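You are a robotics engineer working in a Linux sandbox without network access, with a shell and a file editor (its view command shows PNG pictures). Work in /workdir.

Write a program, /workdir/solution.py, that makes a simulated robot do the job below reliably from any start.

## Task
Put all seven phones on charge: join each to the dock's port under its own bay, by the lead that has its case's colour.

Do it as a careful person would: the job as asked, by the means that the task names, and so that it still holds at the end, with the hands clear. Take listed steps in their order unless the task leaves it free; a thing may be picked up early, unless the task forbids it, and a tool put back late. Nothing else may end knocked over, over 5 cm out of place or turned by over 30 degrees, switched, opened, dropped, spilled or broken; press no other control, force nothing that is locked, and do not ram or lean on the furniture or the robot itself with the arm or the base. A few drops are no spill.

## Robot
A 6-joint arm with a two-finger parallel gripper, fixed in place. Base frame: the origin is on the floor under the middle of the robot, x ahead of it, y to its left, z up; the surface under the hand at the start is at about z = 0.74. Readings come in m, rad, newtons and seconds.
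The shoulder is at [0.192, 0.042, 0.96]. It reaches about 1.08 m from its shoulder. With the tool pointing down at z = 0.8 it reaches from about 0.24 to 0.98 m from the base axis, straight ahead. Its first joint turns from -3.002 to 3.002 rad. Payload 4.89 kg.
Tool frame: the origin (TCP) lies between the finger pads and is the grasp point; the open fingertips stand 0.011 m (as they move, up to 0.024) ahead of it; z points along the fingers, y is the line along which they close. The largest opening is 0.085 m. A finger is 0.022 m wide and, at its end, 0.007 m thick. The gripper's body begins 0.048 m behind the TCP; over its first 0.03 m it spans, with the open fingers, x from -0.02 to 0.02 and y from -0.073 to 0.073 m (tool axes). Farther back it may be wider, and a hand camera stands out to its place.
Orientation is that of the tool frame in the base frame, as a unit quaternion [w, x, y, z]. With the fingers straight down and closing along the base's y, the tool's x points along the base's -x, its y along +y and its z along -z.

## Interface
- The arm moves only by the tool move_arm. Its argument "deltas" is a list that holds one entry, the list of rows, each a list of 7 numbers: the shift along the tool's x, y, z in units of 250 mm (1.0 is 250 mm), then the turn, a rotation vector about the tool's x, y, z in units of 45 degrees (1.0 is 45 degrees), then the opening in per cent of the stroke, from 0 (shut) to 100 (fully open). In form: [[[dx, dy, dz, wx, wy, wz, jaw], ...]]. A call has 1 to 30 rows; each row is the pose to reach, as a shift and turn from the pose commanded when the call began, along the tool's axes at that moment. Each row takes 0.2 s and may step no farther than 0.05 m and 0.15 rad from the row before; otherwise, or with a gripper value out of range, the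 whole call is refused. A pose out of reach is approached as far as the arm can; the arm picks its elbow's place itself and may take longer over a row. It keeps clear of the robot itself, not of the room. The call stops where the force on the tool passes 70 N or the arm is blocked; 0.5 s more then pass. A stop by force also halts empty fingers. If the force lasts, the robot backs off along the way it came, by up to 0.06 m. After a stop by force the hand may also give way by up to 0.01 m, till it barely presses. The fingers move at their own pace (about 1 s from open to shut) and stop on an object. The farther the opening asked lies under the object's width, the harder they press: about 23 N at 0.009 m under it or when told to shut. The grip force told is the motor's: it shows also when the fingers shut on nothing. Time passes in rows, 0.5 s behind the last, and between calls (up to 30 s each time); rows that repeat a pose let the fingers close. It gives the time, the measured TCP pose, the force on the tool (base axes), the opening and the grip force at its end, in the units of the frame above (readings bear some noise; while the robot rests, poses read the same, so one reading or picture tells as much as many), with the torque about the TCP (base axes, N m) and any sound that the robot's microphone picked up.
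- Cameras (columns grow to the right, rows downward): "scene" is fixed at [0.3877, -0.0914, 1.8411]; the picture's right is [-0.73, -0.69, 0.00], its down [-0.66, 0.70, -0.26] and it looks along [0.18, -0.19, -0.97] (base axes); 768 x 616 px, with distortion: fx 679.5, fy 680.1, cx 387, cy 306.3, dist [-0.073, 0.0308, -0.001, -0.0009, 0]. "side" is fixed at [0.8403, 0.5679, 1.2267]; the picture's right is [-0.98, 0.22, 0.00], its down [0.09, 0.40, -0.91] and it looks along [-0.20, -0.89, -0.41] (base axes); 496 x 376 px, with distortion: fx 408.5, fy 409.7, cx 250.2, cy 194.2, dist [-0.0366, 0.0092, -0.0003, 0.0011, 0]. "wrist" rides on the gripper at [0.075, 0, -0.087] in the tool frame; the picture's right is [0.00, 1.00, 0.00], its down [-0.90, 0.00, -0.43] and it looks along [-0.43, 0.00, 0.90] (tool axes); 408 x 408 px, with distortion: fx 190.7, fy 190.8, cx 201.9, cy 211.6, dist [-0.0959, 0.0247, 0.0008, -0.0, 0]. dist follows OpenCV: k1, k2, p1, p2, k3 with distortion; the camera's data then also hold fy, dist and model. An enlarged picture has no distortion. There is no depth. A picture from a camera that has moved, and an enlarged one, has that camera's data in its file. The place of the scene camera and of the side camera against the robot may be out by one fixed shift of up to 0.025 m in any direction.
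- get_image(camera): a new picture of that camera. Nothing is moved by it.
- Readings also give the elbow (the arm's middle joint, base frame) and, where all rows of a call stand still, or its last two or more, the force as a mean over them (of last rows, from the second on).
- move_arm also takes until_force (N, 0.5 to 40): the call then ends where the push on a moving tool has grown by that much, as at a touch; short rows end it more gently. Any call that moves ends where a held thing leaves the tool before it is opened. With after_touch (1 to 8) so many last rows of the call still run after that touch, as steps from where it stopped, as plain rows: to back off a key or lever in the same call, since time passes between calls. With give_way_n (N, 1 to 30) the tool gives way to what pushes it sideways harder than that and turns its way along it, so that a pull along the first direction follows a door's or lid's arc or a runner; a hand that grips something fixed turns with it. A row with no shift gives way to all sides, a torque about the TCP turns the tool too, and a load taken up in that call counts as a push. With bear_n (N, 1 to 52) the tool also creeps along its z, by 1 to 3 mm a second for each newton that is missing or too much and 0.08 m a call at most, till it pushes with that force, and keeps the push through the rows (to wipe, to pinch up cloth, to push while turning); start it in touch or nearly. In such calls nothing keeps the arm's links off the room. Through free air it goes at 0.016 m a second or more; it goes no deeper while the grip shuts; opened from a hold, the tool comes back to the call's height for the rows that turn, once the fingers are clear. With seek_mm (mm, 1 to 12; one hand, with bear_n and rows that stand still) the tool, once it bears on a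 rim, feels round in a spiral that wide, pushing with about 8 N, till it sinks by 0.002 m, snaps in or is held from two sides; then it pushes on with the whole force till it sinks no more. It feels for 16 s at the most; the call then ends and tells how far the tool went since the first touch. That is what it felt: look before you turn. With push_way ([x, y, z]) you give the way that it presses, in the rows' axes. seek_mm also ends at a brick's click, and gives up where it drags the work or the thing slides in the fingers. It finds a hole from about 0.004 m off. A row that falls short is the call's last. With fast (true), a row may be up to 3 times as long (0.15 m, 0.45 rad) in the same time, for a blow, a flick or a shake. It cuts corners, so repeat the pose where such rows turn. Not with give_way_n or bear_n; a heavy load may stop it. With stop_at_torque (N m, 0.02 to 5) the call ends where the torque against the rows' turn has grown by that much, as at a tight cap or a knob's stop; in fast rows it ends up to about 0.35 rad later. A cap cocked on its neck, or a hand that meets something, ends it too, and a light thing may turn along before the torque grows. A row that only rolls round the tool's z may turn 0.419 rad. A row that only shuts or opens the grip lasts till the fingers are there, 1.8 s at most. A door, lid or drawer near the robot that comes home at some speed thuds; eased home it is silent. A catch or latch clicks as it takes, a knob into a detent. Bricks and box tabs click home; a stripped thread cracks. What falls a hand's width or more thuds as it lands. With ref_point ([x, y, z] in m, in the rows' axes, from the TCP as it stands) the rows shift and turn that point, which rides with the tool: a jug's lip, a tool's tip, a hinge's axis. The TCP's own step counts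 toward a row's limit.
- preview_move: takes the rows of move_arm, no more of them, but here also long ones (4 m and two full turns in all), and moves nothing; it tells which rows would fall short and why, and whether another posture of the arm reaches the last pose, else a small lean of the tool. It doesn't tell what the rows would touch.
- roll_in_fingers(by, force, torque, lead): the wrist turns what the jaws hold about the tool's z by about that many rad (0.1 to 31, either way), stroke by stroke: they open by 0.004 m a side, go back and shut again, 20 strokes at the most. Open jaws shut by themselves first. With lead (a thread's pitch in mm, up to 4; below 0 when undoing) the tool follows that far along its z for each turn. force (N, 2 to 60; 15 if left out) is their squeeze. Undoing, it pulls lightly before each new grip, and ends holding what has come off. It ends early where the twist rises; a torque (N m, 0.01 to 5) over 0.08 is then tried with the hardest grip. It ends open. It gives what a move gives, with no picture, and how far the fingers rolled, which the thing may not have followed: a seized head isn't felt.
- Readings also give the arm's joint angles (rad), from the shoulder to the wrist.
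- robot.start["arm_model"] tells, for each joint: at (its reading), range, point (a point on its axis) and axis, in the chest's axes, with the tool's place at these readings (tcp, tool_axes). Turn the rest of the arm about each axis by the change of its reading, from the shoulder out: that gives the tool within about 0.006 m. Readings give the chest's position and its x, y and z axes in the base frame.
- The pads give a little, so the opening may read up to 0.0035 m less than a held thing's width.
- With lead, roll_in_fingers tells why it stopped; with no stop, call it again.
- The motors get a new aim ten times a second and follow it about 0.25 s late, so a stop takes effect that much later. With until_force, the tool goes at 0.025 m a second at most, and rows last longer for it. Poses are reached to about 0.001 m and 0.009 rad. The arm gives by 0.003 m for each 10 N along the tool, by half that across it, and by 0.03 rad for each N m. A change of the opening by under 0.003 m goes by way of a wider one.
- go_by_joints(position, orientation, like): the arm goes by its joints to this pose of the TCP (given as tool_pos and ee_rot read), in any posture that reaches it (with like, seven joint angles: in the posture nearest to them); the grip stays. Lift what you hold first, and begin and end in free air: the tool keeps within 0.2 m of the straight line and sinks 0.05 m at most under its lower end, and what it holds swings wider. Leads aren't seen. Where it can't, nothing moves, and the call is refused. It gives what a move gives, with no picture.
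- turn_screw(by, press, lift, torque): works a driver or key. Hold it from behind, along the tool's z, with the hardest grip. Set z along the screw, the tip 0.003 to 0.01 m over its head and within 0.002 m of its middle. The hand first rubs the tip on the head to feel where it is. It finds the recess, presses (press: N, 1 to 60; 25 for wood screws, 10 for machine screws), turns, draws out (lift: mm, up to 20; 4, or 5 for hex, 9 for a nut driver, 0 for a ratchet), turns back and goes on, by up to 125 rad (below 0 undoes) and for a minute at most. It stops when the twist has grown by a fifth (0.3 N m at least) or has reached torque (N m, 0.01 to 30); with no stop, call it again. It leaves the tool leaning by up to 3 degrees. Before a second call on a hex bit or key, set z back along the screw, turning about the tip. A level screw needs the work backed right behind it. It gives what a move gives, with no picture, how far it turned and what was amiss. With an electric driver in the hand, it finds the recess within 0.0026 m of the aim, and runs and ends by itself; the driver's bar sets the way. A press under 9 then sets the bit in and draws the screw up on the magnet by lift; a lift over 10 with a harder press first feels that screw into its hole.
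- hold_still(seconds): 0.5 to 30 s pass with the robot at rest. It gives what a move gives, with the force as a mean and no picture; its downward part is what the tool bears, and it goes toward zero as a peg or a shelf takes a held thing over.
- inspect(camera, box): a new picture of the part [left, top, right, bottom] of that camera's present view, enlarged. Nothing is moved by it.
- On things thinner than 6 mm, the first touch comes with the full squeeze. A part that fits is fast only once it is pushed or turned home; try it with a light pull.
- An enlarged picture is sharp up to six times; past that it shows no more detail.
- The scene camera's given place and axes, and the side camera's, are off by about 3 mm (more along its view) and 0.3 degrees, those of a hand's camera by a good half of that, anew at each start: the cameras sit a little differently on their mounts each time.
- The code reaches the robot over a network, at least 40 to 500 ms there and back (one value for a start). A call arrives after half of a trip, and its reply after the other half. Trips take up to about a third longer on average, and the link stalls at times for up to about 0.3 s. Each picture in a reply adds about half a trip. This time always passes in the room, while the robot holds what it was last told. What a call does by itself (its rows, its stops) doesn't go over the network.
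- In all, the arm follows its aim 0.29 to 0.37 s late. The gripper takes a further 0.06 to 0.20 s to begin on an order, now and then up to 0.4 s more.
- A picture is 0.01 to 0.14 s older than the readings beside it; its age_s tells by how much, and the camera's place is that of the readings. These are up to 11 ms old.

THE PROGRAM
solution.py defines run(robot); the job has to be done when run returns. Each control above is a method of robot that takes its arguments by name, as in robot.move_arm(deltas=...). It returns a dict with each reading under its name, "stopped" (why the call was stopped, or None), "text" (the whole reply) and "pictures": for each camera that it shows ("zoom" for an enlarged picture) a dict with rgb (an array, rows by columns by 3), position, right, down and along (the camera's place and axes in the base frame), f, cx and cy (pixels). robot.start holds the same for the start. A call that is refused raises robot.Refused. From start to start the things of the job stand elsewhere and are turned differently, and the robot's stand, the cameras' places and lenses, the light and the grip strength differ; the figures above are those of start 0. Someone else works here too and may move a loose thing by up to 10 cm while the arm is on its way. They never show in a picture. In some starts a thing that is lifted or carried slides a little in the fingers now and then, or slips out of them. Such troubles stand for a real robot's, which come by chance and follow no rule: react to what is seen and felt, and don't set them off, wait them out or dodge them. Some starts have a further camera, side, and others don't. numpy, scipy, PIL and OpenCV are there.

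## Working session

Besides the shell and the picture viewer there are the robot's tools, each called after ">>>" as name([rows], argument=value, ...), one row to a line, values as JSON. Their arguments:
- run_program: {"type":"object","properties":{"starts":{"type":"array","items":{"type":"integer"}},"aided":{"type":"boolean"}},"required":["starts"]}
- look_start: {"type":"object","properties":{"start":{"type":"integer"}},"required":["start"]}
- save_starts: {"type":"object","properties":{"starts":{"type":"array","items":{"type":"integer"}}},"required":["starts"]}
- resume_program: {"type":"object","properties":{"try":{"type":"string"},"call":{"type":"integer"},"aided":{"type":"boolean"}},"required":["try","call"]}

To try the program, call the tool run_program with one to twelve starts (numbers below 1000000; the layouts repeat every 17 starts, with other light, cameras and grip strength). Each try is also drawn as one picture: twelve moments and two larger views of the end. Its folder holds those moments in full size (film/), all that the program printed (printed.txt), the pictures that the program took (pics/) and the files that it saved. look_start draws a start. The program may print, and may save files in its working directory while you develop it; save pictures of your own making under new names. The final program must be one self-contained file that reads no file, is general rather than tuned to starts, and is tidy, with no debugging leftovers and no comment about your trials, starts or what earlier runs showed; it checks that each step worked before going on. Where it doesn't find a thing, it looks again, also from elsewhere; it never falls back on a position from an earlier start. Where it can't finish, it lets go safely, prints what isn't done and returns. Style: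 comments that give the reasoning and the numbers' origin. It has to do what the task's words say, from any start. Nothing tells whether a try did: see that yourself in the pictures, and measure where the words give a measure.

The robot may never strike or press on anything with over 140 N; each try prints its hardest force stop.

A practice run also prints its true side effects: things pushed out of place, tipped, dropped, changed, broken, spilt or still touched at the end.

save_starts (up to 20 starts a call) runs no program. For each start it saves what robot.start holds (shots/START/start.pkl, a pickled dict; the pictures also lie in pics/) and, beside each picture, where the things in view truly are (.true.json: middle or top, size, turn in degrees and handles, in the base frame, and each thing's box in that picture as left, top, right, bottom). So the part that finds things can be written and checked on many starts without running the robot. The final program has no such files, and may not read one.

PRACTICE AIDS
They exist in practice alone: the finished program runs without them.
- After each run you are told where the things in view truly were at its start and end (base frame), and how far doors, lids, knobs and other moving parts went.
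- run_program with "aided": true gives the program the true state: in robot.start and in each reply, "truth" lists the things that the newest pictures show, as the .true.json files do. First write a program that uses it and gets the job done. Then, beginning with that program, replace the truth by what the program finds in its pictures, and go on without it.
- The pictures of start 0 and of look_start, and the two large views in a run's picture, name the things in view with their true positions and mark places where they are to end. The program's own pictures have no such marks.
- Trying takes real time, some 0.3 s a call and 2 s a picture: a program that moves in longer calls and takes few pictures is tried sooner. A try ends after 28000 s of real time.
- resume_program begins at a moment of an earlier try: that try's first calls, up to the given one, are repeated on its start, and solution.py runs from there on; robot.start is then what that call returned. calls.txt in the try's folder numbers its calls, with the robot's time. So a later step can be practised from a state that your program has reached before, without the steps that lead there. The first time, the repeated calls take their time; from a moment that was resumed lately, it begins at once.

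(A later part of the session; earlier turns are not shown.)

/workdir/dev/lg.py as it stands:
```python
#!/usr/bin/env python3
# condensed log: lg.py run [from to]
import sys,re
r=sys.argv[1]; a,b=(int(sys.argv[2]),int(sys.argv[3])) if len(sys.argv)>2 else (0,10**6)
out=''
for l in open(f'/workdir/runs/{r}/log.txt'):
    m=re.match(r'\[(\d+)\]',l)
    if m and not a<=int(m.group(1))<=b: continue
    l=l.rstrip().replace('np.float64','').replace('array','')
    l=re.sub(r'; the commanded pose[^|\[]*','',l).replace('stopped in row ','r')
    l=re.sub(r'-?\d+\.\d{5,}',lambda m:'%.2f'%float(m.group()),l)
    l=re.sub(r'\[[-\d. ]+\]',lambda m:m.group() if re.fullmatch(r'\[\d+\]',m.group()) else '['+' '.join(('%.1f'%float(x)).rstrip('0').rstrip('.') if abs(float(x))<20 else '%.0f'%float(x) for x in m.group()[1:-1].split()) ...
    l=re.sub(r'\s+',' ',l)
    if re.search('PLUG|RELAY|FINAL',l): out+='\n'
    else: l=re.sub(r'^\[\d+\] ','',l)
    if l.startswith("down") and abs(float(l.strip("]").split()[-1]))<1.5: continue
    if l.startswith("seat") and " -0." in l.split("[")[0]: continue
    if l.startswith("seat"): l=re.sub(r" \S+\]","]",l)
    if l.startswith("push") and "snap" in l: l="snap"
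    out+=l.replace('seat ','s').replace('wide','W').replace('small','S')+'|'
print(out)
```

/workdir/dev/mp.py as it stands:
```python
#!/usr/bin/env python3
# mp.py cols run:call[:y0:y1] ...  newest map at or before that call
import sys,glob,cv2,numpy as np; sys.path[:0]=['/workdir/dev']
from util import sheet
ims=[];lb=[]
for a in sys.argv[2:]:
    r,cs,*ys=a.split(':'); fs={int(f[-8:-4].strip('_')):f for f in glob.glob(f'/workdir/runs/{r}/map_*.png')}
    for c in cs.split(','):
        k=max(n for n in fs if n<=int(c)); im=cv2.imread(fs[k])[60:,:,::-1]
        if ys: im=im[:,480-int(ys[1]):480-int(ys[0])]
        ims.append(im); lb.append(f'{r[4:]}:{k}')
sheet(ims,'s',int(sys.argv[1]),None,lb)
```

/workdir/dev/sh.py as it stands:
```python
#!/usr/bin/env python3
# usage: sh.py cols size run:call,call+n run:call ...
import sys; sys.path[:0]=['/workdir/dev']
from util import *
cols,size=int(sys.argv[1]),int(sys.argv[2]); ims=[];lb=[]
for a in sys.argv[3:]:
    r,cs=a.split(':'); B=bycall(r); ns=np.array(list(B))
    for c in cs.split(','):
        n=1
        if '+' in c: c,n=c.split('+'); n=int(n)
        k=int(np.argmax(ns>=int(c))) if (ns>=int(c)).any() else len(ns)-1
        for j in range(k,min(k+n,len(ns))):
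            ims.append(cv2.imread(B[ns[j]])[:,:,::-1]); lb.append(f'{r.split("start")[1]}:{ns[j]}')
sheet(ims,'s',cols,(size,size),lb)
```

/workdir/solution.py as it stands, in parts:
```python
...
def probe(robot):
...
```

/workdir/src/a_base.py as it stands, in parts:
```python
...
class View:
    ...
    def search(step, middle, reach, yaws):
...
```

```bash
cd /workdir && python3 dev/lg.py 016_start3 | cut -c1-330 | head -90
```

```text
dock 0.82 [562 -347 740] -45.0|dock 0.74 [559 -347 740] -44.5|table 740.13 0.035 edge -0.29|fit 20 20 0.11 [-1 0.1 1.3 1.9 -0.8 0.7] [-0 0 -0.1]|dock [561 -348 740] -45.02|
[26] RELAY 2 for 0 from [-214 171] to -470 under [] 389 False|cable 0 0.78 [-0.6 -0]|pinch 0.0029|laid [-58 -22 9] [-62 39 1] 385 [-30 40]|
[41] RELAY 0 for 0 from [-280 115] to 224 under [] 381 False|cable 0 0.81 [-1.8 -0]|pinch 0.0029|laid [-92 -30 8] [-93 38 0] 381 [-35 38]|
[53] PLUG 0 W [-92 194]|plug 0.91 [(0.75)] [-93 192] 3 0.0|grip 0.0159 5|snap|s0 W 0.92 [0.8]|
[64] PLUG 0 S [-61 280]|plug 0.88 [(0.7)] [-54 291] 10 0.25|plug 0.55 [(0.47)] [-68 286] -155 0.12|
[66] UNPLUG 0 W|grip 0.0164 5|> None | pop | [0.1 0.2 0.2] []|
[83] RELAY 0 for 0 from [-224 260] to 224 under [] 381 False|cable 0 0.82 [-0.6 -0]|pinch 0.0028|laid [-93 -30 6] [-94 37 0] 377 [-33 37]|
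[95] PLUG 0 W [-93 194]|plug 0.92 [(0.75)] [-93 192] 2 0.0|grip 0.0162 5|snap|s0 W 0.91 [0.8]|
[106] PLUG 0 S [-62 279]|plug 0.9 [(0.72)] [-53 289] 9 0.197|plug 0.55 [(0.47)] [-66 285] -156 0.103|
[108] UNPLUG 0 W|grip 0.016 5|> None | pop | [0.3 0.5 -0.1] []|
[125] RELAY 0 for 0 from [-223 262] to 224 under [] 381 False|cable 0 0.82 [-1.2 -0]|pinch 0.0028|laid [-95 -36 0] [-93 35 0] 377 [-36 35]|
[137] PLUG 0 W [-95 188]|plug 0.92 [(0.75)] [-95 189] 2 0.0|grip 0.0161 5|snap|s0 W 0.91 [0.8]|
[148] PLUG 0 S [-60 277]|plug 0.91 [(0.75)] [-51 285] 5 0.122|plug 0.56 [(0.48)] [-65 286] 171 0.123|
[150] UNPLUG 0 W|down [0.9 0.2 2.2]|grip 0.0159 5|> None | pop | [0.8 0 0.3] []|
[167] RELAY 0 for 0 from [-221 265] to 224 under [] 381 False|cable 0 0.83 [-0.6 -0.6]|pinch 0.0027|laid [-93 -32 7] [-90 33 -0] 381 [-36 36]|
[179] PLUG 0 W [-93 192]|plug 0.92 [(0.75)] [-94 190] 2 0.0|grip 0.0159 5|snap|s0 W 0.91 [1]|
[190] PLUG 0 S [-57 275]|plug 0.91 [(0.75)] [-49 282] 5 0.068|plug 0.56 [(0.48)] [-64 283] 170 0.057|
[192] RELAY 1 for 1 from [-213 328] to 136 under [] 385 False|cable 0 0.79 [-0.6 0.6]|pinch 0.0027|laid [-89 -24 1] [-94 33 -5] 385 [-28 39]|
[206] PLUG 1 W [-89 112]|plug 0.91 [(0.75)] [-90 114] 6 0.0|grip 0.0159 5|snap|s1 W 0.91 [1.2]|
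[217] PLUG 1 S [-63 187]|plug 0.91 [(0.75)] [-50 194] 3 0.0|grip 0.0124 5|snap|s1 W 0.91 [1.2]|s1 S 0.91 [1.6]|
[228] RELAY 4 for 2 from [-247 54] to -570 under [] 381 False|cable 0 0.78 [-0.6 -0]|pinch 0.0029|laid [-58 -30 6] [-60 41 0] 381 [-33 41]|
[243] RELAY 2 for 2 from [-223 -472] to 48 under [] 385 True|cable 0 0.82 [-1.8 0.6]|pinch 0.0028|laid [-88 -32 -1] [-93 32 -7] 385 [-35 38]|
[258] PLUG 2 W [-88 15.8]|plug 0.92 [(0.75)] [-90 18] 5 0.0|grip 0.016 5|snap|s2 W 0.92 [1]|
[269] PLUG 2 S [-62 98]|plug 0.91 [(0.75)] [-53 106] 2 0.0|grip 0.0125 5|snap|s2 W 0.92 [1.2]|s2 S 0.91 [1.6]|
[280] RELAY 3 for 3 from [-262 -68] to -40 under [] 377 False|cable 0 0.62 [-1.2 -0.6]|pinch 0.003|laid [-92 -28 6] [-93 37 -0] 377 [-34 37]|
[292] PLUG 3 W [-92 -68]|plug 0.84 [(0.76)] [-91 -68] 5 0.0|grip 0.016 5|snap|s3 W 0.89 [1.4]|
[303] PLUG 3 S [-61 15]|plug 0.88 [(0.69)] [-51 24] 8 0.0|grip 0.0123 5|snap|s3 W 0.87 [1.6]|s3 S 0.87 [2]|
[314] RELAY 6 for 4 from [-244 -275] to 350 under [] 381 True|cable 0 0.8 [-1.2 -0]|pinch 0.0028|laid [-88 -24 6] [-89 36 -3] 385 [-30 38]|
[329] RELAY 4 for 4 from [-220 -572] to -128 under [] 381 True|cable 0 0.81 [-0.6 -0.6]|pinch 0.0027|laid [-93 -32 5] [-89 31 -0] 381 [-36 32]|
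[343] PLUG 4 W [-93 -160]|plug 0.91 [(0.75)] [-92 -161] 4 0.0|grip 0.0162 5|snap|s4 W 0.91 [1.4]|
[354] PLUG 4 S [-56 -79]|plug 0.91 [(0.74)] [-46 -75] -1 0.0|grip 0.0123 5|snap|s4 W 0.91 [1.4]|s4 S 0.91 [1.8]|
[365] RELAY 5 for 5 from [-206 -389] to -216 under [] 385 True|cable 0 0.82 [-1.2 0.6]|pinch 0.003|laid [-94 -34 0] [-92 30 -2] 381 [-36 33]|
[379] PLUG 5 W [-94 -250]|plug 0.92 [(0.74)] [-93 -249] 2 0.0|grip 0.0163 5|snap|s5 W 0.92 [1.2]|
[390] PLUG 5 S [-59 -168]|plug 0.91 [(0.75)] [-46 -162] 2 0.0|grip 0.0122 5|snap|s5 W 0.91 [1.4]|s5 S 0.91 [1.6]|
[401] RELAY 6 for 6 from [-252 350] to -304 under [] 385 False|cable 0 0.79 [-1.2 -0]|pinch 0.003|laid [-90 -18 5] [-96 31 0] 381 [-25 32]|
[416] PLUG 6 W [-90 -322]|plug 0.91 [(0.75)] [-89 -322] 4 0.0|grip 0.0161 5|snap|s6 W 0.91 [1.2]|
[427] PLUG 6 S [-64 -255]|plug 0.91 [(0.75)] [-42 -249] 7 0.0|grip 0.0126 5|snap|s6 W 0.91 [1]|s6 S 0.9 [1.6]|
[438] FINAL|s6 W 0.91 [0.8]|s6 S 0.91 [1.6]|s5 W 0.91 [1.2]|s5 S 0.91 [1.6]|s4 W 0.91 [1.2]|s4 S 0.91 [1.6]|s3 W 0.87 [1]|s3 S 0.88 [1.6]|s2 W 0.92 [1]|s2 S 0.91 [1.4]|s1 W 0.91 [1]|s1 S 0.91 [1.6]|s0 W 0.92 [1]|
[460] UNPLUG 0 W|down [-0.6 0.4 1.6]|grip 0.0158 5|> None | pop | [0.3 0 -0.2] []|
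[477] RELAY 0 for 0 from [-219 268] to 224 under [] 381 False|cable 0 0.83 [-1.2 -0]|pinch 0.0027|laid [-95 -29 5] [-95 43 0] 377 [-35 43]|
[489] PLUG 0 W [-95 195]|plug 0.86 [(0.75)] [-94 195] 5 0.137|plug 0.86 [(0.75)] [-94 195] 5 0.135|plug 0.53 [(0.53)] [-107 191] -156 0.135|
[499] RELAY 0 for 0 from [-253 223] to 224 under [] 377 False|cable 0 0.81 [-1.8 -0.6]|pinch 0.0028|laid [-87 28 -4] [-92 -35 -1] 381 [-37 30]|
[511] RELAY 0 for 0 from [-251 227] to 224 under [] 381 True|cable 0 0.82 [-0.6 0.6]|pinch 0.003|laid [-89 33 1] [-93 -32 6] 381 [-36 36]|
[524] RELAY 0 for 0 from [-251 228] to 224 under [] 381 True|cable 0 0.82 [-1.2 1.2]|pinch 0.0028|laid [-95 38 -1] [-95 -34 3] 377 [-36 39]|
[537] RELAY 0 for 0 from [-253 226] to 224 under [] 377 True|cable 0 0.82 [-1.2 0.6]|pinch 0.0028|laid [-89 38 3] [-87 -27 0] 381 [-29 41]|
[550] RELAY 0 for 0 from [-250 223] to 224 under [] 381 False|cable 0 0.82 [-1.2 -0]|pinch 0.0027|laid [-95 -33 0] [-93 32 -0] 377 [-34 33]|
[563] FINAL|s6 W 0.91 [1.4]|s6 S 0.91 [2]|s5 W 0.91 [1.4]|s5 S 0.91 [1.8]|s4 W 0.91 [1.2]|s4 S 0.91 [1.6]|s3 W 0.87 [1.4]|s3 S 0.88 [1.8]|s2 W 0.92 [1.2]|s2 S 0.91 [1.6]|s1 W 0.91 [1]|s1 S 0.91 [1.4]|
[585] PLUG 0 W [-92 191]|plug 0.83 [(0.77)] [-94 192] 3 0.083|plug 0.51 [(0.54)] [-107 189] -159 0.107|
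[595] RELAY 0 for 0 from [-253 228] to 224 under [] 377 False|cable 0 0.81 [-1.2 -0.6]|pinch 0.0026|laid [-92 -34 3] [-89 39 -1] 381 [-36 39]|
[607] PLUG 0 W [-92 190]|plug 0.68 [(0.69)] [-92 192] 4 0.05|plug 0.48 [(0.5)] [-106 192] 169 0.005|
[617] RELAY 0 for 0 from [-250 225] to 224 under [] 381 False|cable 0 0.82 [-0.6 -0.6]|pinch 0.0026|laid [-93 -26 1] [-94 35 0] 377 [-31 35]|
[629] PLUG 0 W [-93 198]|plug 0.91 [(0.75)] [-93 200] 6 0.177|plug 0.91 [(0.75)] [-93 200] 6 0.177|plug 0.55 [(0.54)] [-106 201] 167 0.2|
[631] FINAL|s6 W 0.91 [1.4]|s6 S 0.91 [1.8]|s5 W 0.91 [1.2]|s5 S 0.91 [1.6]|s4 W 0.91 [1.4]|s4 S 0.91 [1.8]|s3 W 0.88 [1.4]|s3 S 0.87 [2]|s2 W 0.92 [1]|s2 S 0.91 [1.4]|s1 W 0.91 [1.2]|s1 S 0.91 [1.6]|
```

```bash
cd /workdir && head -c 1500 runs/016_start17/probe.txt; wc runs/016_start17/probe.txt
```

```text
-60 0.764 -180 "would fall short: row 20, 21, 22, 23 (row 20: the arm would meet the robot's body; short by 0.014 m and 0.0 rad; no clear posture reaches the last pose from here)"
-60 0.764 -135 "would fall short: row 21, 22, 23 (row 21: the arm would meet the robot's body; short by 0.018 m and 0.0 rad; no clear posture reaches the last pose from here)"
-60 0.764 -90 "would fall short: row 22, 23 (row 22: the arm would meet the robot's body; short by 0.02 m and 0.0 rad; no clear posture reaches the last pose from here)"
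-60 0.764 -45 "would fall short: row 22, 23 (row 22: the arm would meet the robot's body; short by 0.02 m and 0.0 rad; no clear posture reaches the last pose from here)"
-60 0.764 0 "would fall short: row 20, 21, 22, 23 (row 20: the arm would meet the robot's body; short by 0.013 m and 0.0 rad; no clear posture reaches the last pose from here)"
-60 0.764 45 "would fall short: row 21, 22, 23 (row 21: the arm would meet the robot's body; short by 0.018 m and 0.0 rad; no clear posture reaches the last pose from here)"
-60 0.875 -180 'every row is in reach'
-60 0.875 -135 'every row is in reach'
-60 0.875 -90 'every row is in reach'
-60 0.875 -45 'every row is in reach'
-60 0.875 0 'every row is in reach'
-60 0.875 45 'every row is in reach'
-60 1.03 -180 'every row is in reach'
-60 1.03 -135 'every row is in reach'
-60 1.03 -90 'every row is in reach'
-60 1.03 -45 'every row is in reach'
-60 1.03 0 'every row is in reach'
-60 1.03 45 'every row is in reach'
-65 0  198  8457 39810 runs/016_start17/probe.txt
```

```bash
cd /workdir && python3 dev/sh.py 3 480 016_start3:66,108,192,491,587,609 && python3 dev/lg.py 016_start8 | cut -c1-300 | head -90
```

```text
dock 0.73 [736 -382 740] -45.0|dock 0.71 [738 -382 740] -45.0|table 740.23 0.04 edge -0.29|fit 20 20 0.15 [1.1 0 -1.5 -0.5 -1.5 -1.1] [-0.1 0 0]|dock [738 -383 740] -44.95|
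[26] RELAY 2 for 0 from [-268 215] to -440 under [] 385 False|cable 0 0.82 [-1.2 -0]|pinch 0.0029|laid [-57 -27 1] [-63 44 1] 385 [-31 47]|
[41] RELAY 0 for 0 from [-231 79] to 224 under [] 381 False|cable 0 0.8 [-1.8 -0.6]|pinch 0.0025|laid [-94 -29 0] [-96 37 0] 377 [-33 37]|
[53] PLUG 0 W [-94 195]|plug 0.92 [(0.75)] [-93 197] 4 0.0|grip 0.0162 5|push [6.7 -0.8 -0.9] [2.7 -1.4 0] 0.0162|> r3: it sank and bears again, or is held from two sides| snap | [-7.3 4.1 0.6] []|snap|s0 W 0.92 [0.8]|
[66] PLUG 0 S [-63 279]|plug 0.91 [(0.75)] [-53 290] 10 0.0|grip 0.0121 5|snap|s0 W 0.92 [0.8]|s0 S 0.91 [1.2]|
[77] RELAY 1 for 1 from [-129 300] to 136 under [] 365 False|cable 0 0.85 [-0.6 1.2]|pinch 0.0027|laid [-85 -36 3] [-81 34 -1] 385 [-37 37]|
[91] PLUG 1 W [-85 100]|plug 0.92 [(0.75)] [-87 100] 2 0.0|grip 0.0159 5|snap|s1 W 0.92 [1]|s1 S 0.11 [-11]|
[102] PLUG 1 S [-51 188]|plug 0.89 [(0.74)] [-48 187] -4 0.0|grip 0.0122 5|snap|s1 W 0.92 [1.2]|s1 S 0.91 [1.6]|
[113] RELAY 4 for 2 from [-218 -27] to -540 under [] 381 False|cable 0 0.82 [-1.2 -0]|pinch 0.0032|laid [-58 -34 9] [-60 36 5] 381 [-39 37]|
[128] RELAY 2 for 2 from [-223 -444] to 48 under [] 385 True|cable 0 0.81 [-0.6 -0]|pinch 0.0028|laid [-91 -21 11] [-93 35 -2] 385 [-30 39]|
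[143] PLUG 2 W [-91 27]|plug 0.92 [(0.74)] [-91 24] 6 0.0|grip 0.0163 5|snap|s2 W 0.92 [1.2]|
[154] PLUG 2 S [-61 101]|plug 0.91 [(0.75)] [-54 111] 9 0.0|grip 0.0126 5|snap|s2 W 0.92 [1]|s2 S 0.91 [1.2]|BRUSH 3 [-131 -97] 2 69|down [0 -0.5 1.5]|BRUSH 3 [-159 -100] 11 69|down [-0.9 0.3 1.8]|
[173] RELAY 3 for 3 from [-189 -61] to -40 under [] 137 True|cable 0 0.69 [-0 0.6]|pinch 0.0031|laid [-140 37 -12] [-258 80 152] 149 [35 84]|BRUSH 3 [-149 -0.7] -12 149|down [-0 -0.1 1.7]|BRUSH 3 [-249 36] -23 149|down [0.7 0.4 2.6]|
[194] RELAY 3 for 3 from [-214 16.4] to -40 under [] 177 True|cable 0 0.74 [-0.6 0.6]|pinch 0.003|laid [-164 35 -60] [-284 99 163] 169 [26 99]|BRUSH 3 [-169 2.5] -60 169|down [-0.3 1.1 2.5]|BRUSH 3 [-275 57] -15 169|down [-0.6 0.6 2.1]|
[215] RELAY 3 for 3 from [-211 44] to -40 under [] 165 True|cable 0 0.71 [-0 0.6]|pinch 0.0031|laid [-149 32 -33] [-283 84 170] 169 [24 85]|BRUSH 3 [-156 -3.1] -33 169|down [-0.7 -0.2 2.6]|BRUSH 3 [-274 41] -13 169|down [0.2 0.8 1.8]|
[236] RELAY 3 for 3 from [-185 14] to -40 under [] 101 True|cable 0 0.73 [0.6 -0]|pinch 0.0019|laid [-149 39 -67] [-209 114 151] 125 [30 118]|BRUSH 3 [-153 6.6] -65 125|down [-1.2 0.1 2.7]|BRUSH 3 [-201 70] -23 125|down [-0.3 0.2 1.8]|
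[257] RELAY 3 for 3 from [-213 76] to -40 under [] 233 True|cable 0 0.68 [-0 -0]|pinch 0.0028|laid [-146 26 -43] [-295 74 -166] 193 [21 81]|
[270] RELAY 6 for 4 from [-208 -125] to -430 under [] 385 False|cable 0 0.78 [-1.8 -0.6]|pinch 0.0028|laid [-55 -25 8] [-63 45 0] 385 [-31 45]|
[284] RELAY 3 for 4 from [-302 28] to -640 under [] 381 True|cable 0 0.71 [0.6 1.2]|pinch 0.0026|laid [-83 -28 27] [-112 40 -48] 381 [-54 75]|
[299] RELAY 3 for 4 from [-235 -641] to -640 under [] 381 True|cable 0 0.77 [0.6 1.2]|pinch 0.0021|laid [-88 -41 21] [-104 26 -51] 385 [-62 65]|
[311] RELAY 4 for 4 from [-220 -541] to -128 under [] 385 True|cable 0 0.8 [-0.6 -0]|pinch 0.0032|laid [-95 -38 6] [-94 33 5] 381 [-42 34]|
[325] PLUG 4 W [-95 -166]|plug 0.91 [(0.75)] [-96 -165] 10 0.0|grip 0.0159 5|push [-0.2 0.8 0.1] [-2.3 -0.1 -0.3] 0.0159|> r3: it sank and bears again, or is held from two sides| snap | [-6 5.4 0.8] []|snap|s4 W 0.92 [1]|
[338] PLUG 4 S [-61 -77]|plug 0.84 [(0.7)] [-45 -71] 1 0.0|grip 0.0126 5|snap|s4 W 0.92 [1]|s4 S 0.91 [1.2]|
[349] RELAY 5 for 5 from [-231 -317] to -216 under [] 385 True|cable 0 0.8 [-0 0.6]|pinch 0.0025|laid [-93 -34 -2] [-94 30 -1] 381 [-35 32]|
[361] PLUG 5 W [-93 -250]|plug 0.92 [(0.74)] [-93 -247] 3 0.0|grip 0.0161 5|push [0.2 0.8 -1.2] [-2.1 -0.7 0] 0.0161|> r3: it sank and bears again, or is held from two sides| snap | [-6.1 5.4 0.8] []|snap|s5 W 0.92 [1]|
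[374] PLUG 5 S [-61 -168]|plug 0.8 [(0.69)] [-38 -161] 3 0.0|grip 0.0125 5|push [9.1 -0.1 -0.6] [-5.9 -1.7 -1.9] 0.0125|s5 W 0.92 [1]|s5 S 0.89 [-3]|
[385] UNPLUG 5 S|grip 0.0124 5|s5 W 0.92 [0.8]|
[394] UNPLUG 5 W|down [-0 0.4 2.5]|grip 0.0162 5|> None | pop | [0.1 -0.1 1.5] []|
[411] RELAY 5 for 5 from [-234 -191] to -216 under [] 385 False|cable 0 0.81 [-0.6 1.2]|pinch 0.0028|laid [-90 -27 -1] [-94 39 -1] 385 [-30 39]|
[423] PLUG 5 W [-90 -243]|plug 0.92 [(0.75)] [-92 -240] 5 0.0|grip 0.0158 5|snap|s5 W 0.91 [0.8]|
[434] PLUG 5 S [-62 -159]|plug 0.91 [(0.75)] [-56 -149] 10 0.0|grip 0.0125 5|snap|s5 W 0.91 [0.8]|s5 S 0.91 [1.6]|
[445] RELAY 6 for 6 from [-221 -435] to -304 under [] 385 True|cable 0 0.79 [-1.2 -1.2]|pinch 0.0032|laid [-96 -39 0] [-94 35 0] 381 [-39 36]|
[457] PLUG 6 W [-96 -343]|plug 0.92 [(0.75)] [-95 -343] 1 0.0|grip 0.0162 5|snap|s6 W 0.91 [1]|
[468] PLUG 6 S [-60 -251]|plug 0.91 [(0.75)] [-54 -245] 5 0.0|grip 0.0125 5|snap|s6 W 0.92 [1]|s6 S 0.91 [1.6]|
[479] FINAL|s6 W 0.91 [1]|s6 S 0.91 [1.6]|s5 W 0.91 [0.8]|s5 S 0.91 [1.6]|s4 W 0.92 [0.8]|s4 S 0.91 [1.2]|s2 W 0.92 [1.2]|s2 S 0.91 [1.6]|s1 W 0.92 [1.2]|s1 S 0.91 [1.6]|s0 W 0.92 [0.8]|s0 S 0.92 [1.2]|BRUSH 3 [-112 -606] -47 97|down [0.9 0.5 3.4]|BRUSH 3 [-156 -577] 2 97|
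[509] RELAY 3 for 3 from [-238 -641] to -40 under [] 381 True|cable 0 0.8 [1.2 2.4]|pinch 0.0021|laid [-137 -17 -101] [-265 19 -146] 217 [-21 57]|BRUSH 3 [-131 -50] 65 217|BRUSH 3 [-258 -14.9] 36 217|down [-0.3 -0 2.6]|
[532] RELAY 3 for 3 from [-169 10.3] to -40 under [] 281 True|cable 0 0.75 [-0 -0]|pinch 0.002|laid [-132 22 -72] [-287 20 -86] 317 [10 128]|BRUSH 3 [-134 -9.6] -75 317|down [0.6 0.3 2.2]|BRUSH 3 [-289 -11.3] -80 317|down [-0.2 -0.3 1.8]|
[552] RELAY 3 for 3 from [-215 80] to -40 under [] 297 True|cable 0 0.69 [-0 -0]|pinch 0.0029|laid [-129 10 -43] [-296 -1 -91] 249 [-11 59]|BRUSH 3 [-136 -24] -42 249|down [-0.2 -0.4 2.6]|BRUSH 3 [-297 -32] -79 249|down [1 0.2 1.9]|
[572] RELAY 3 for 3 from [-202 18.8] to -40 under [] 201 True|cable 0 0.74 [-0 -0]|pinch 0.0027|laid [-158 31 -37] [-258 80 166] 137 [24 81]|BRUSH 3 [-165 -2.8] -39 137|down [0.2 0.9 2]|BRUSH 3 [-249 39] -12 137|down [-0.6 0.5 2.2]|
[593] RELAY 3 for 3 from [-215 29] to -40 under [] 161 True|cable 0 0.81 [1.8 -0]|pinch 0.0019|laid [-168 30 -46] [-280 83 176] 153 [23 84]|
[606] FINAL|s6 W 0.91 [0.8]|s6 S 0.91 [1.4]|s5 W 0.91 [0.8]|s5 S 0.91 [1.6]|s4 W 0.92 [1]|s4 S 0.91 [1.2]|s2 W 0.92 [1]|s2 S 0.92 [1.2]|s1 W 0.92 [1.2]|s1 S 0.91 [1.6]|s0 W 0.92 [0.8]|s0 S 0.92 [1.2]|
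[628] FINAL|s6 W 0.91 [0.8]|s6 S 0.91 [1.4]|s5 W 0.91 [0.6]|s5 S 0.91 [1.6]|s4 W 0.91 [1]|s4 S 0.91 [1.4]|s2 W 0.92 [1]|s2 S 0.91 [1.2]|s1 W 0.92 [1.2]|s1 S 0.91 [1.4]|s0 W 0.92 [1]|s0 S 0.92 [1.2]|> out of reach | | [-0.2 -0.1 -0.1] ['out of reach, approached as far as the arm can: row 4 (row 4: jo
```

View /workdir/v/s.png

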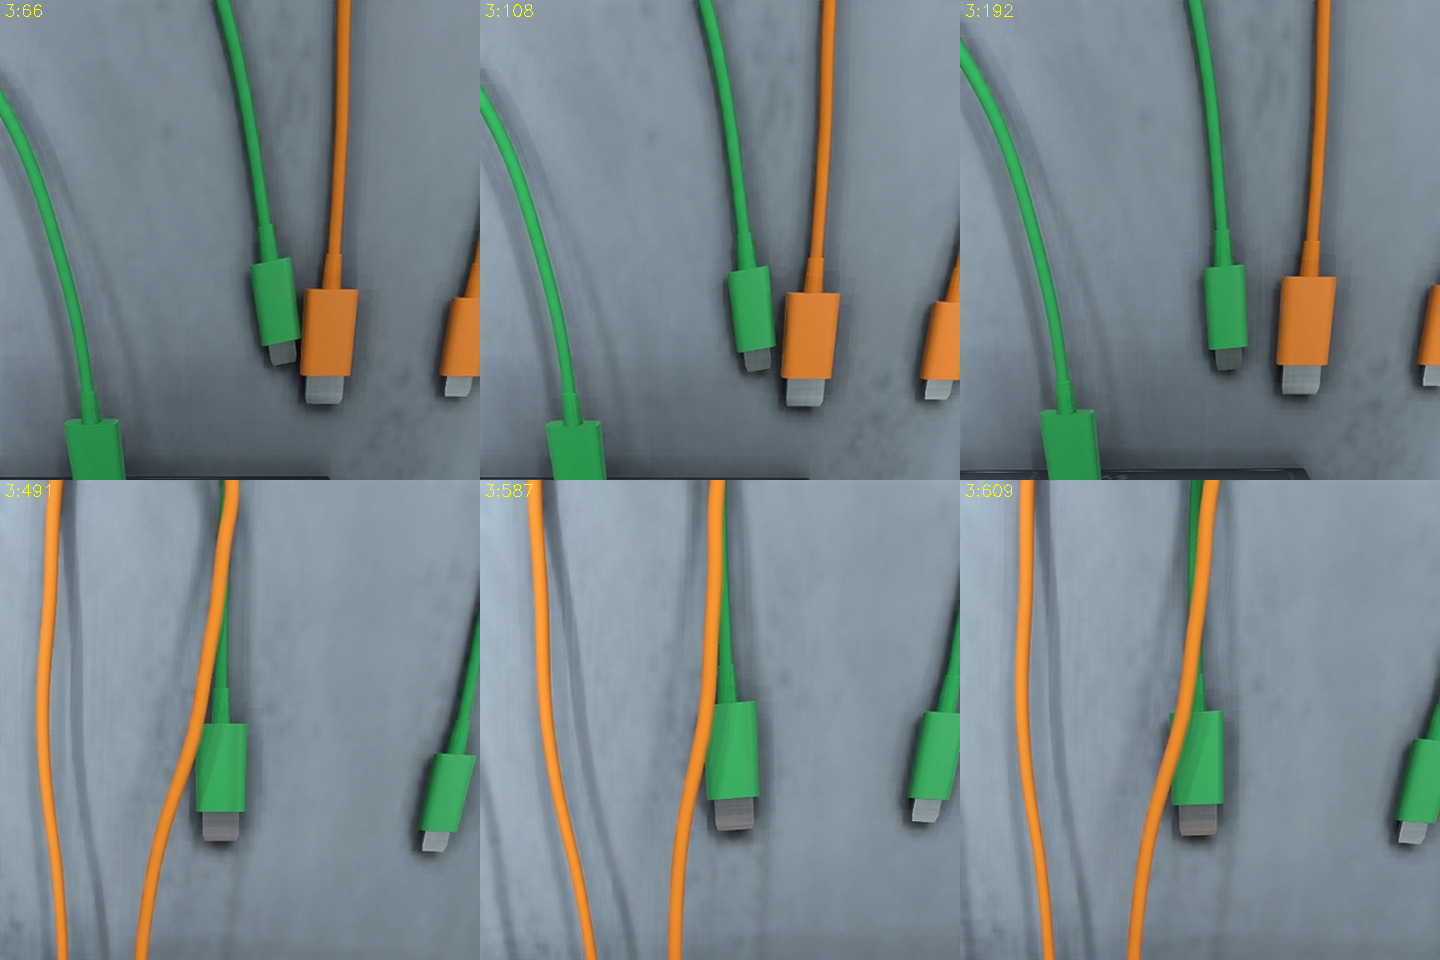

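```bash
cd /workdir && python3 dev/mp.py 4 016_start8:26,77,113,143,173,194,270,284:-250:200 && cp v/s.png v/s2.png && python3 dev/sh.py 3 520 016_start8:142+2,172,193,268,283
```

```text
(no output)
```

View /workdir/v/s2.png

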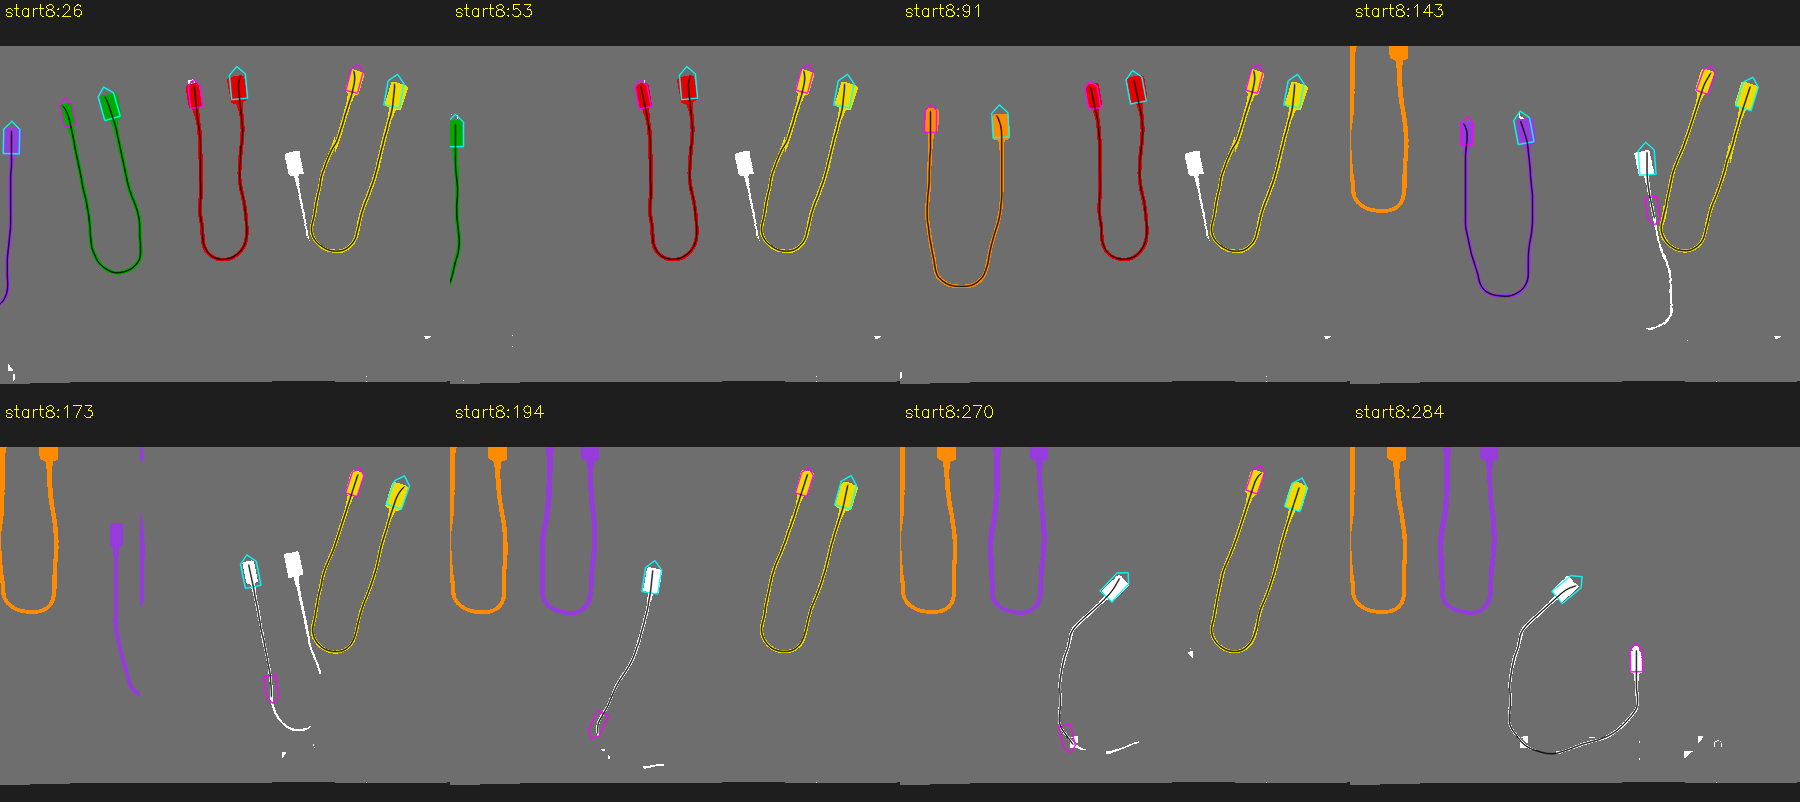

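View /workdir/v/s.png

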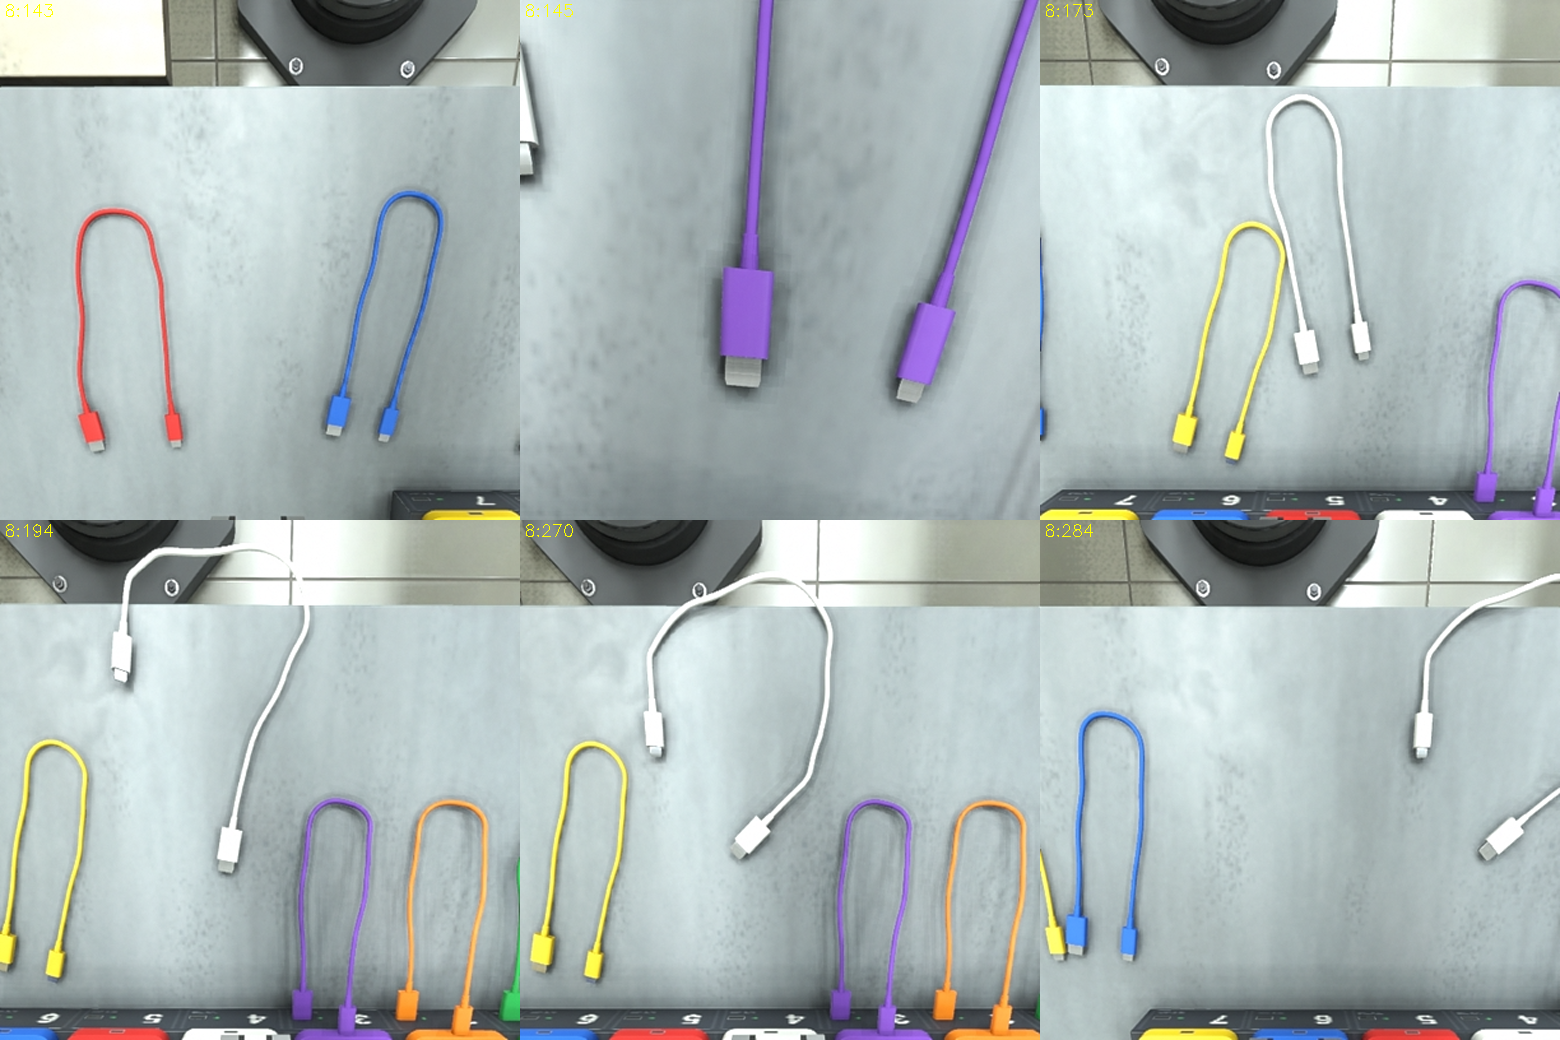

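```bash
cd /workdir && cat dev/util.py dev/t_map2.py; ls dev; ls runs/016_start8 | head -30; ls runs/016_start8/pics | head -8; head -30 runs/016_start8/calls.txt | cut -c1-150; nproc; free -g
```

```text
import numpy as np, cv2, pickle, json
def load_start(i): return pickle.load(open(f'/workdir/shots/{i}/start.pkl','rb'))
def axes(p): return np.array([p['right'],p['down'],p['along']],float)
def project(p,P):
    P=np.asarray(P,float); q=(P-np.array(p['position']))@axes(p).T
    x=q[...,0]/q[...,2]; y=q[...,1]/q[...,2]
    d=p.get('dist')
    if d is not None:
        k1,k2,p1,p2,k3=d; r2=x*x+y*y; s=1+k1*r2+k2*r2*r2+k3*r2**3
        x,y=x*s+2*p1*x*y+p2*(r2+2*x*x), y*s+p1*(r2+2*y*y)+2*p2*x*y
    return np.stack([p['f']*x+p['cx'],p.get('fy',p['f'])*y+p['cy']],-1)
def ray(p,uv):
    uv=np.asarray(uv,float).reshape(-1,1,2)
    K=np.array([[p['f'],0,p['cx']],[0,p.get('fy',p['f']),p['cy']],[0,0,1]])
    d=p.get('dist'); d=np.zeros(5) if d is None else np.array(d,float)
    n=cv2.undistortPoints(uv,K,d).reshape(-1,2)
    return np.c_[n,np.ones(len(n))]@axes(p)
def onz(p,uv,z):
    r=ray(p,uv); c=np.array(p['position']); return c+r*((z-c[2])/r[:,2])[:,None]
def tri(obs):
    A=np.zeros((3,3));b=np.zeros(3)
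    for p,uv in obs:
        r=ray(p,uv)[0]; r/=np.linalg.norm(r); M=np.eye(3)-np.outer(r,r); A+=M; b+=M@np.array(p['position'])
    return np.linalg.solve(A,b)
import glob,os
def pic(run,name):
    fs=glob.glob(f'/workdir/runs/{run}*/**/{name}.pkl',recursive=True)
    o=pickle.load(open(fs[0],'rb')); p=list(o['pictures'].values())[0]; p['o']=o; return p
def sheet(ims,fn,cols=3,size=None,labels=None):
    ims=[cv2.resize(i,size,interpolation=cv2.INTER_CUBIC) if size else i.copy() for i in ims]
    H=max(i.shape[0] for i in ims); W=max(i.shape[1] for i in ims)
    rows=-(-len(ims)//cols); S=np.zeros((rows*H,cols*W,3),np.uint8)
    for k,i in enumerate(ims):
        i=np.ascontiguousarray(i if i.ndim==3 else np.dstack([i]*3))
        if labels: cv2.putText(i,str(labels[k]),(4,16),0,0.55,(255,255,0),1)
        S[k//cols*H:k//cols*H+i.shape[0],k%cols*W:k%cols*W+i.shape[1]]=i
    cv2.imwrite('/workdir/v/'+fn+'.png',S[:,:,::-1])
def pics(run,kinds=('wrist','zoom')):
    out=[]
    for f in sorted(glob.glob(f'/workdir/runs/{run}/pics/*.png'),key=lambda f:int(os.path.basename(f).split('_')[0])):
        if os.path.basename(f)[:-4].split('_')[1] in kinds:
            p=json.load(open(f[:-4]+'.json')); p['rgb']=cv2.imread(f)[:,:,::-1].copy(); p['name']=os.path.basename(f)[:-4]; out.append(p)
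    return out
def bycall(run):
    cs=[int(l.split()[0]) for l in open(f'/workdir/runs/{run}/calls.txt') if l.split()[-1] in ('inspect','get_image')]
    fs=sorted([f for f in glob.glob(f'/workdir/runs/{run}/pics/*.png') if not os.path.basename(f).startswith('000')],key=lambda f:int(os.path.basename(f).split('_')[0]))
    return dict(zip(cs,fs))
def getpic(f):
    p=json.load(open(f[:-4]+'.json')); p['rgb']=cv2.imread(f)[:,:,::-1].copy(); return p
# trace all leads in the first full survey of the given runs
import sys,time,pickle,os,re; sys.path[:0]=['/workdir/dev','/workdir']
from util import *
os.chdir('/tmp')
from solution import *
ims=[]
for r in sys.argv[1:]:
    log=open(f'/workdir/runs/{r}/log.txt').read().split('\n')
    l=[x for x in log if ' dock [' in x][0]; c0=int(l[1:l.index(']')])
    v=[float(x) for x in re.findall(r'-?\d+\.\d*',l)]
    dock=Frame.level(np.array(v[:3])/1000,np.radians(v[3]))
    B=bycall(r); cs=list(B)
    cases=case_colours(View(getpic(B[cs[1]])),dock)
    m=Map(MAP_LOW,MAP_HIGH,.001)
    m.add(View(getpic(B[cs[2]])),dock,cases,-.36,(-.161,.161)); e=m.front_edge()
    for c in [c for c in cs if c>c0][:4]:
        v=View(getpic(B[c])); y=dock.into(v.camera.p)[1]; m.add(v,dock,cases,e,(y-.161,y+.161))
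    L=[find_lead(m,b,e) for b in range(7)]
    print(r,round(e,3),[len(l.path) for l in L],[len(l.standing()) for l in L])
    keep(m,[l.end(k) for l in L for k in (WIDE,SMALL)],[l.path for l in L],name='t'); ims.append(cv2.imread('t_000.png')[90:,:1080,::-1])
sheet(ims,'s',2)
docks.pkl
exlib.py
lg.py
mp.py
sh.py
sub.py
t_case.py
t_dock.py
t_dock2.py
t_fit.py
t_lead.py
t_leads.py
t_map.py
t_map2.py
util.py
vis.py
z_collect.py
calls.txt
film
film.png
log.txt
map_026.png
map_041.png
map_053.png
map_091.png
map_128.png
map_143.png
map_173.png
map_186.png
map_194.png
map_207.png
map_215.png
map_228.png
map_236.png
map_249.png
map_257.png
map_270.png
map_284.png
map_299.png
map_311.png
map_325.png
map_361.png
map_411.png
map_423.png
map_457.png
map_501.png
map_509.png
000_scene.json
000_scene.png
000_side.json
000_side.png
000_wrist.json
000_wrist.png
003_wrist.json
003_wrist.png
1 6.1 s move_arm
2 6.2 s get_image
3 10.2 s move_arm
4 10.4 s get_image
5 12.4 s move_arm
6 12.5 s inspect
7 16.1 s move_arm
8 21.1 s move_arm
9 24.3 s move_arm
10 24.4 s inspect
11 27.5 s move_arm
12 27.6 s inspect
13 30.1 s move_arm
14 30.3 s inspect
15 32.8 s move_arm
16 32.9 s inspect
17 36.0 s move_arm
18 36.1 s inspect
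19 41.1 s move_arm
20 41.3 s inspect
21 44.2 s move_arm
22 44.3 s inspect
23 47.4 s move_arm
24 47.5 s inspect
25 50.5 s move_arm
26 50.7 s inspect
27 58.4 s move_arm
28 58.6 s inspect
29 60.3 s move_arm
30 65.6 s move_arm
2
               total        used        free      shared  buff/cache   available
Mem:               3           0           3           0           0           3
Swap:              0           0           0
```

```bash
cd /workdir && python3 - <<'E'
import re,collections
T=collections.defaultdict(dict)
for l in open('runs/016_start17/probe.txt'):
    b,z,dy,t=l.split(' ',3)
    if 'every row' in t: v='  . '
    else:
        rows=[int(x) for x in re.search(r'row ([\d, ]+)',t).group(1).replace(' ','').strip(',').split(',')]
        v='%3d%s'%(round(100*(0.70-0.02*(rows[0]-1))),'b' if 'body' in t else 'j')
        if rows[-1]!=23: v+='*'
    T[(float(z),int(b))][int(dy)]=v
for k in sorted(T,key=lambda k:(k[0],-k[1])): print(k,' '.join(T[k][d] for d in sorted(T[k])))
E
grep -v "every row" runs/016_start17/probe.txt | grep -v "robot's body" | head -3 | cut -c1-300
```

```text
(0.764, -60)  32b  30b  28b  28b  32b  30b
(0.764, -65)  30b  30b  28b  28b  30b  30b
(0.764, -70)  30b  28b  28b  28b  30b  28b
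(0.764, -75)  36b  36b  36b  36b  36b  36b
(0.764, -80)  38b  38b  38b  38b  38b  38b
(0.764, -85)  46b  46b  46b  46b  46b  46b
(0.764, -90)  52b  52b  52b  52b  52b  52b
(0.764, -95)  58b  58b  58b  58b  58b  58b
(0.764, -100)  64b  64b  64b  64b  64b  64b
(0.764, -105)  70b  70b  70b  70b  70b  70b
(0.764, -110)  70b  70b  70b  70b  70b  70b
(0.875, -60)   .    .    .    .    .    . 
(0.875, -65)   .    .    .    .    .    . 
(0.875, -70)   .    .    .    .    .    . 
(0.875, -75)  34b  34b  34b  34b  34b  34b
(0.875, -80)  40b  40b  40b  40b  40b  40b
(0.875, -85)  42b  42b  42b  42b  42b  42b
(0.875, -90)  58b  58b  58b  58b  58b  58b
(0.875, -95)  64b  64b  64b  64b  64b  64b
(0.875, -100)  70b  70b  70b  70b  70b  70b
(0.875, -105)  70b  70b  70b  70b  70b  70b
(0.875, -110)  70b  70b  70b  70b  70b  70b
(1.03, -60)   .    .    .    .    .    . 
(1.03, -65)   .    .    .    .    .    . 
(1.03, -70)   .    .    .    .    .    . 
(1.03, -75)  32b  32b  32b  32b  32b  32b
(1.03, -80)  40b  40b  40b  40b  40b  40b
(1.03, -85)  44b  44b  44b  44b  44b  44b
(1.03, -90)  44b  44b  44b  44b  44b  44b
(1.03, -95)  68b  68b  68b  68b  68b  68b
(1.03, -100)  70b  70b  70b  70b  70b  70b
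(1.03, -105)  70b  70b  70b  70b  70b  70b
(1.03, -110)  70b  70b  70b  70b  70b  70b
```

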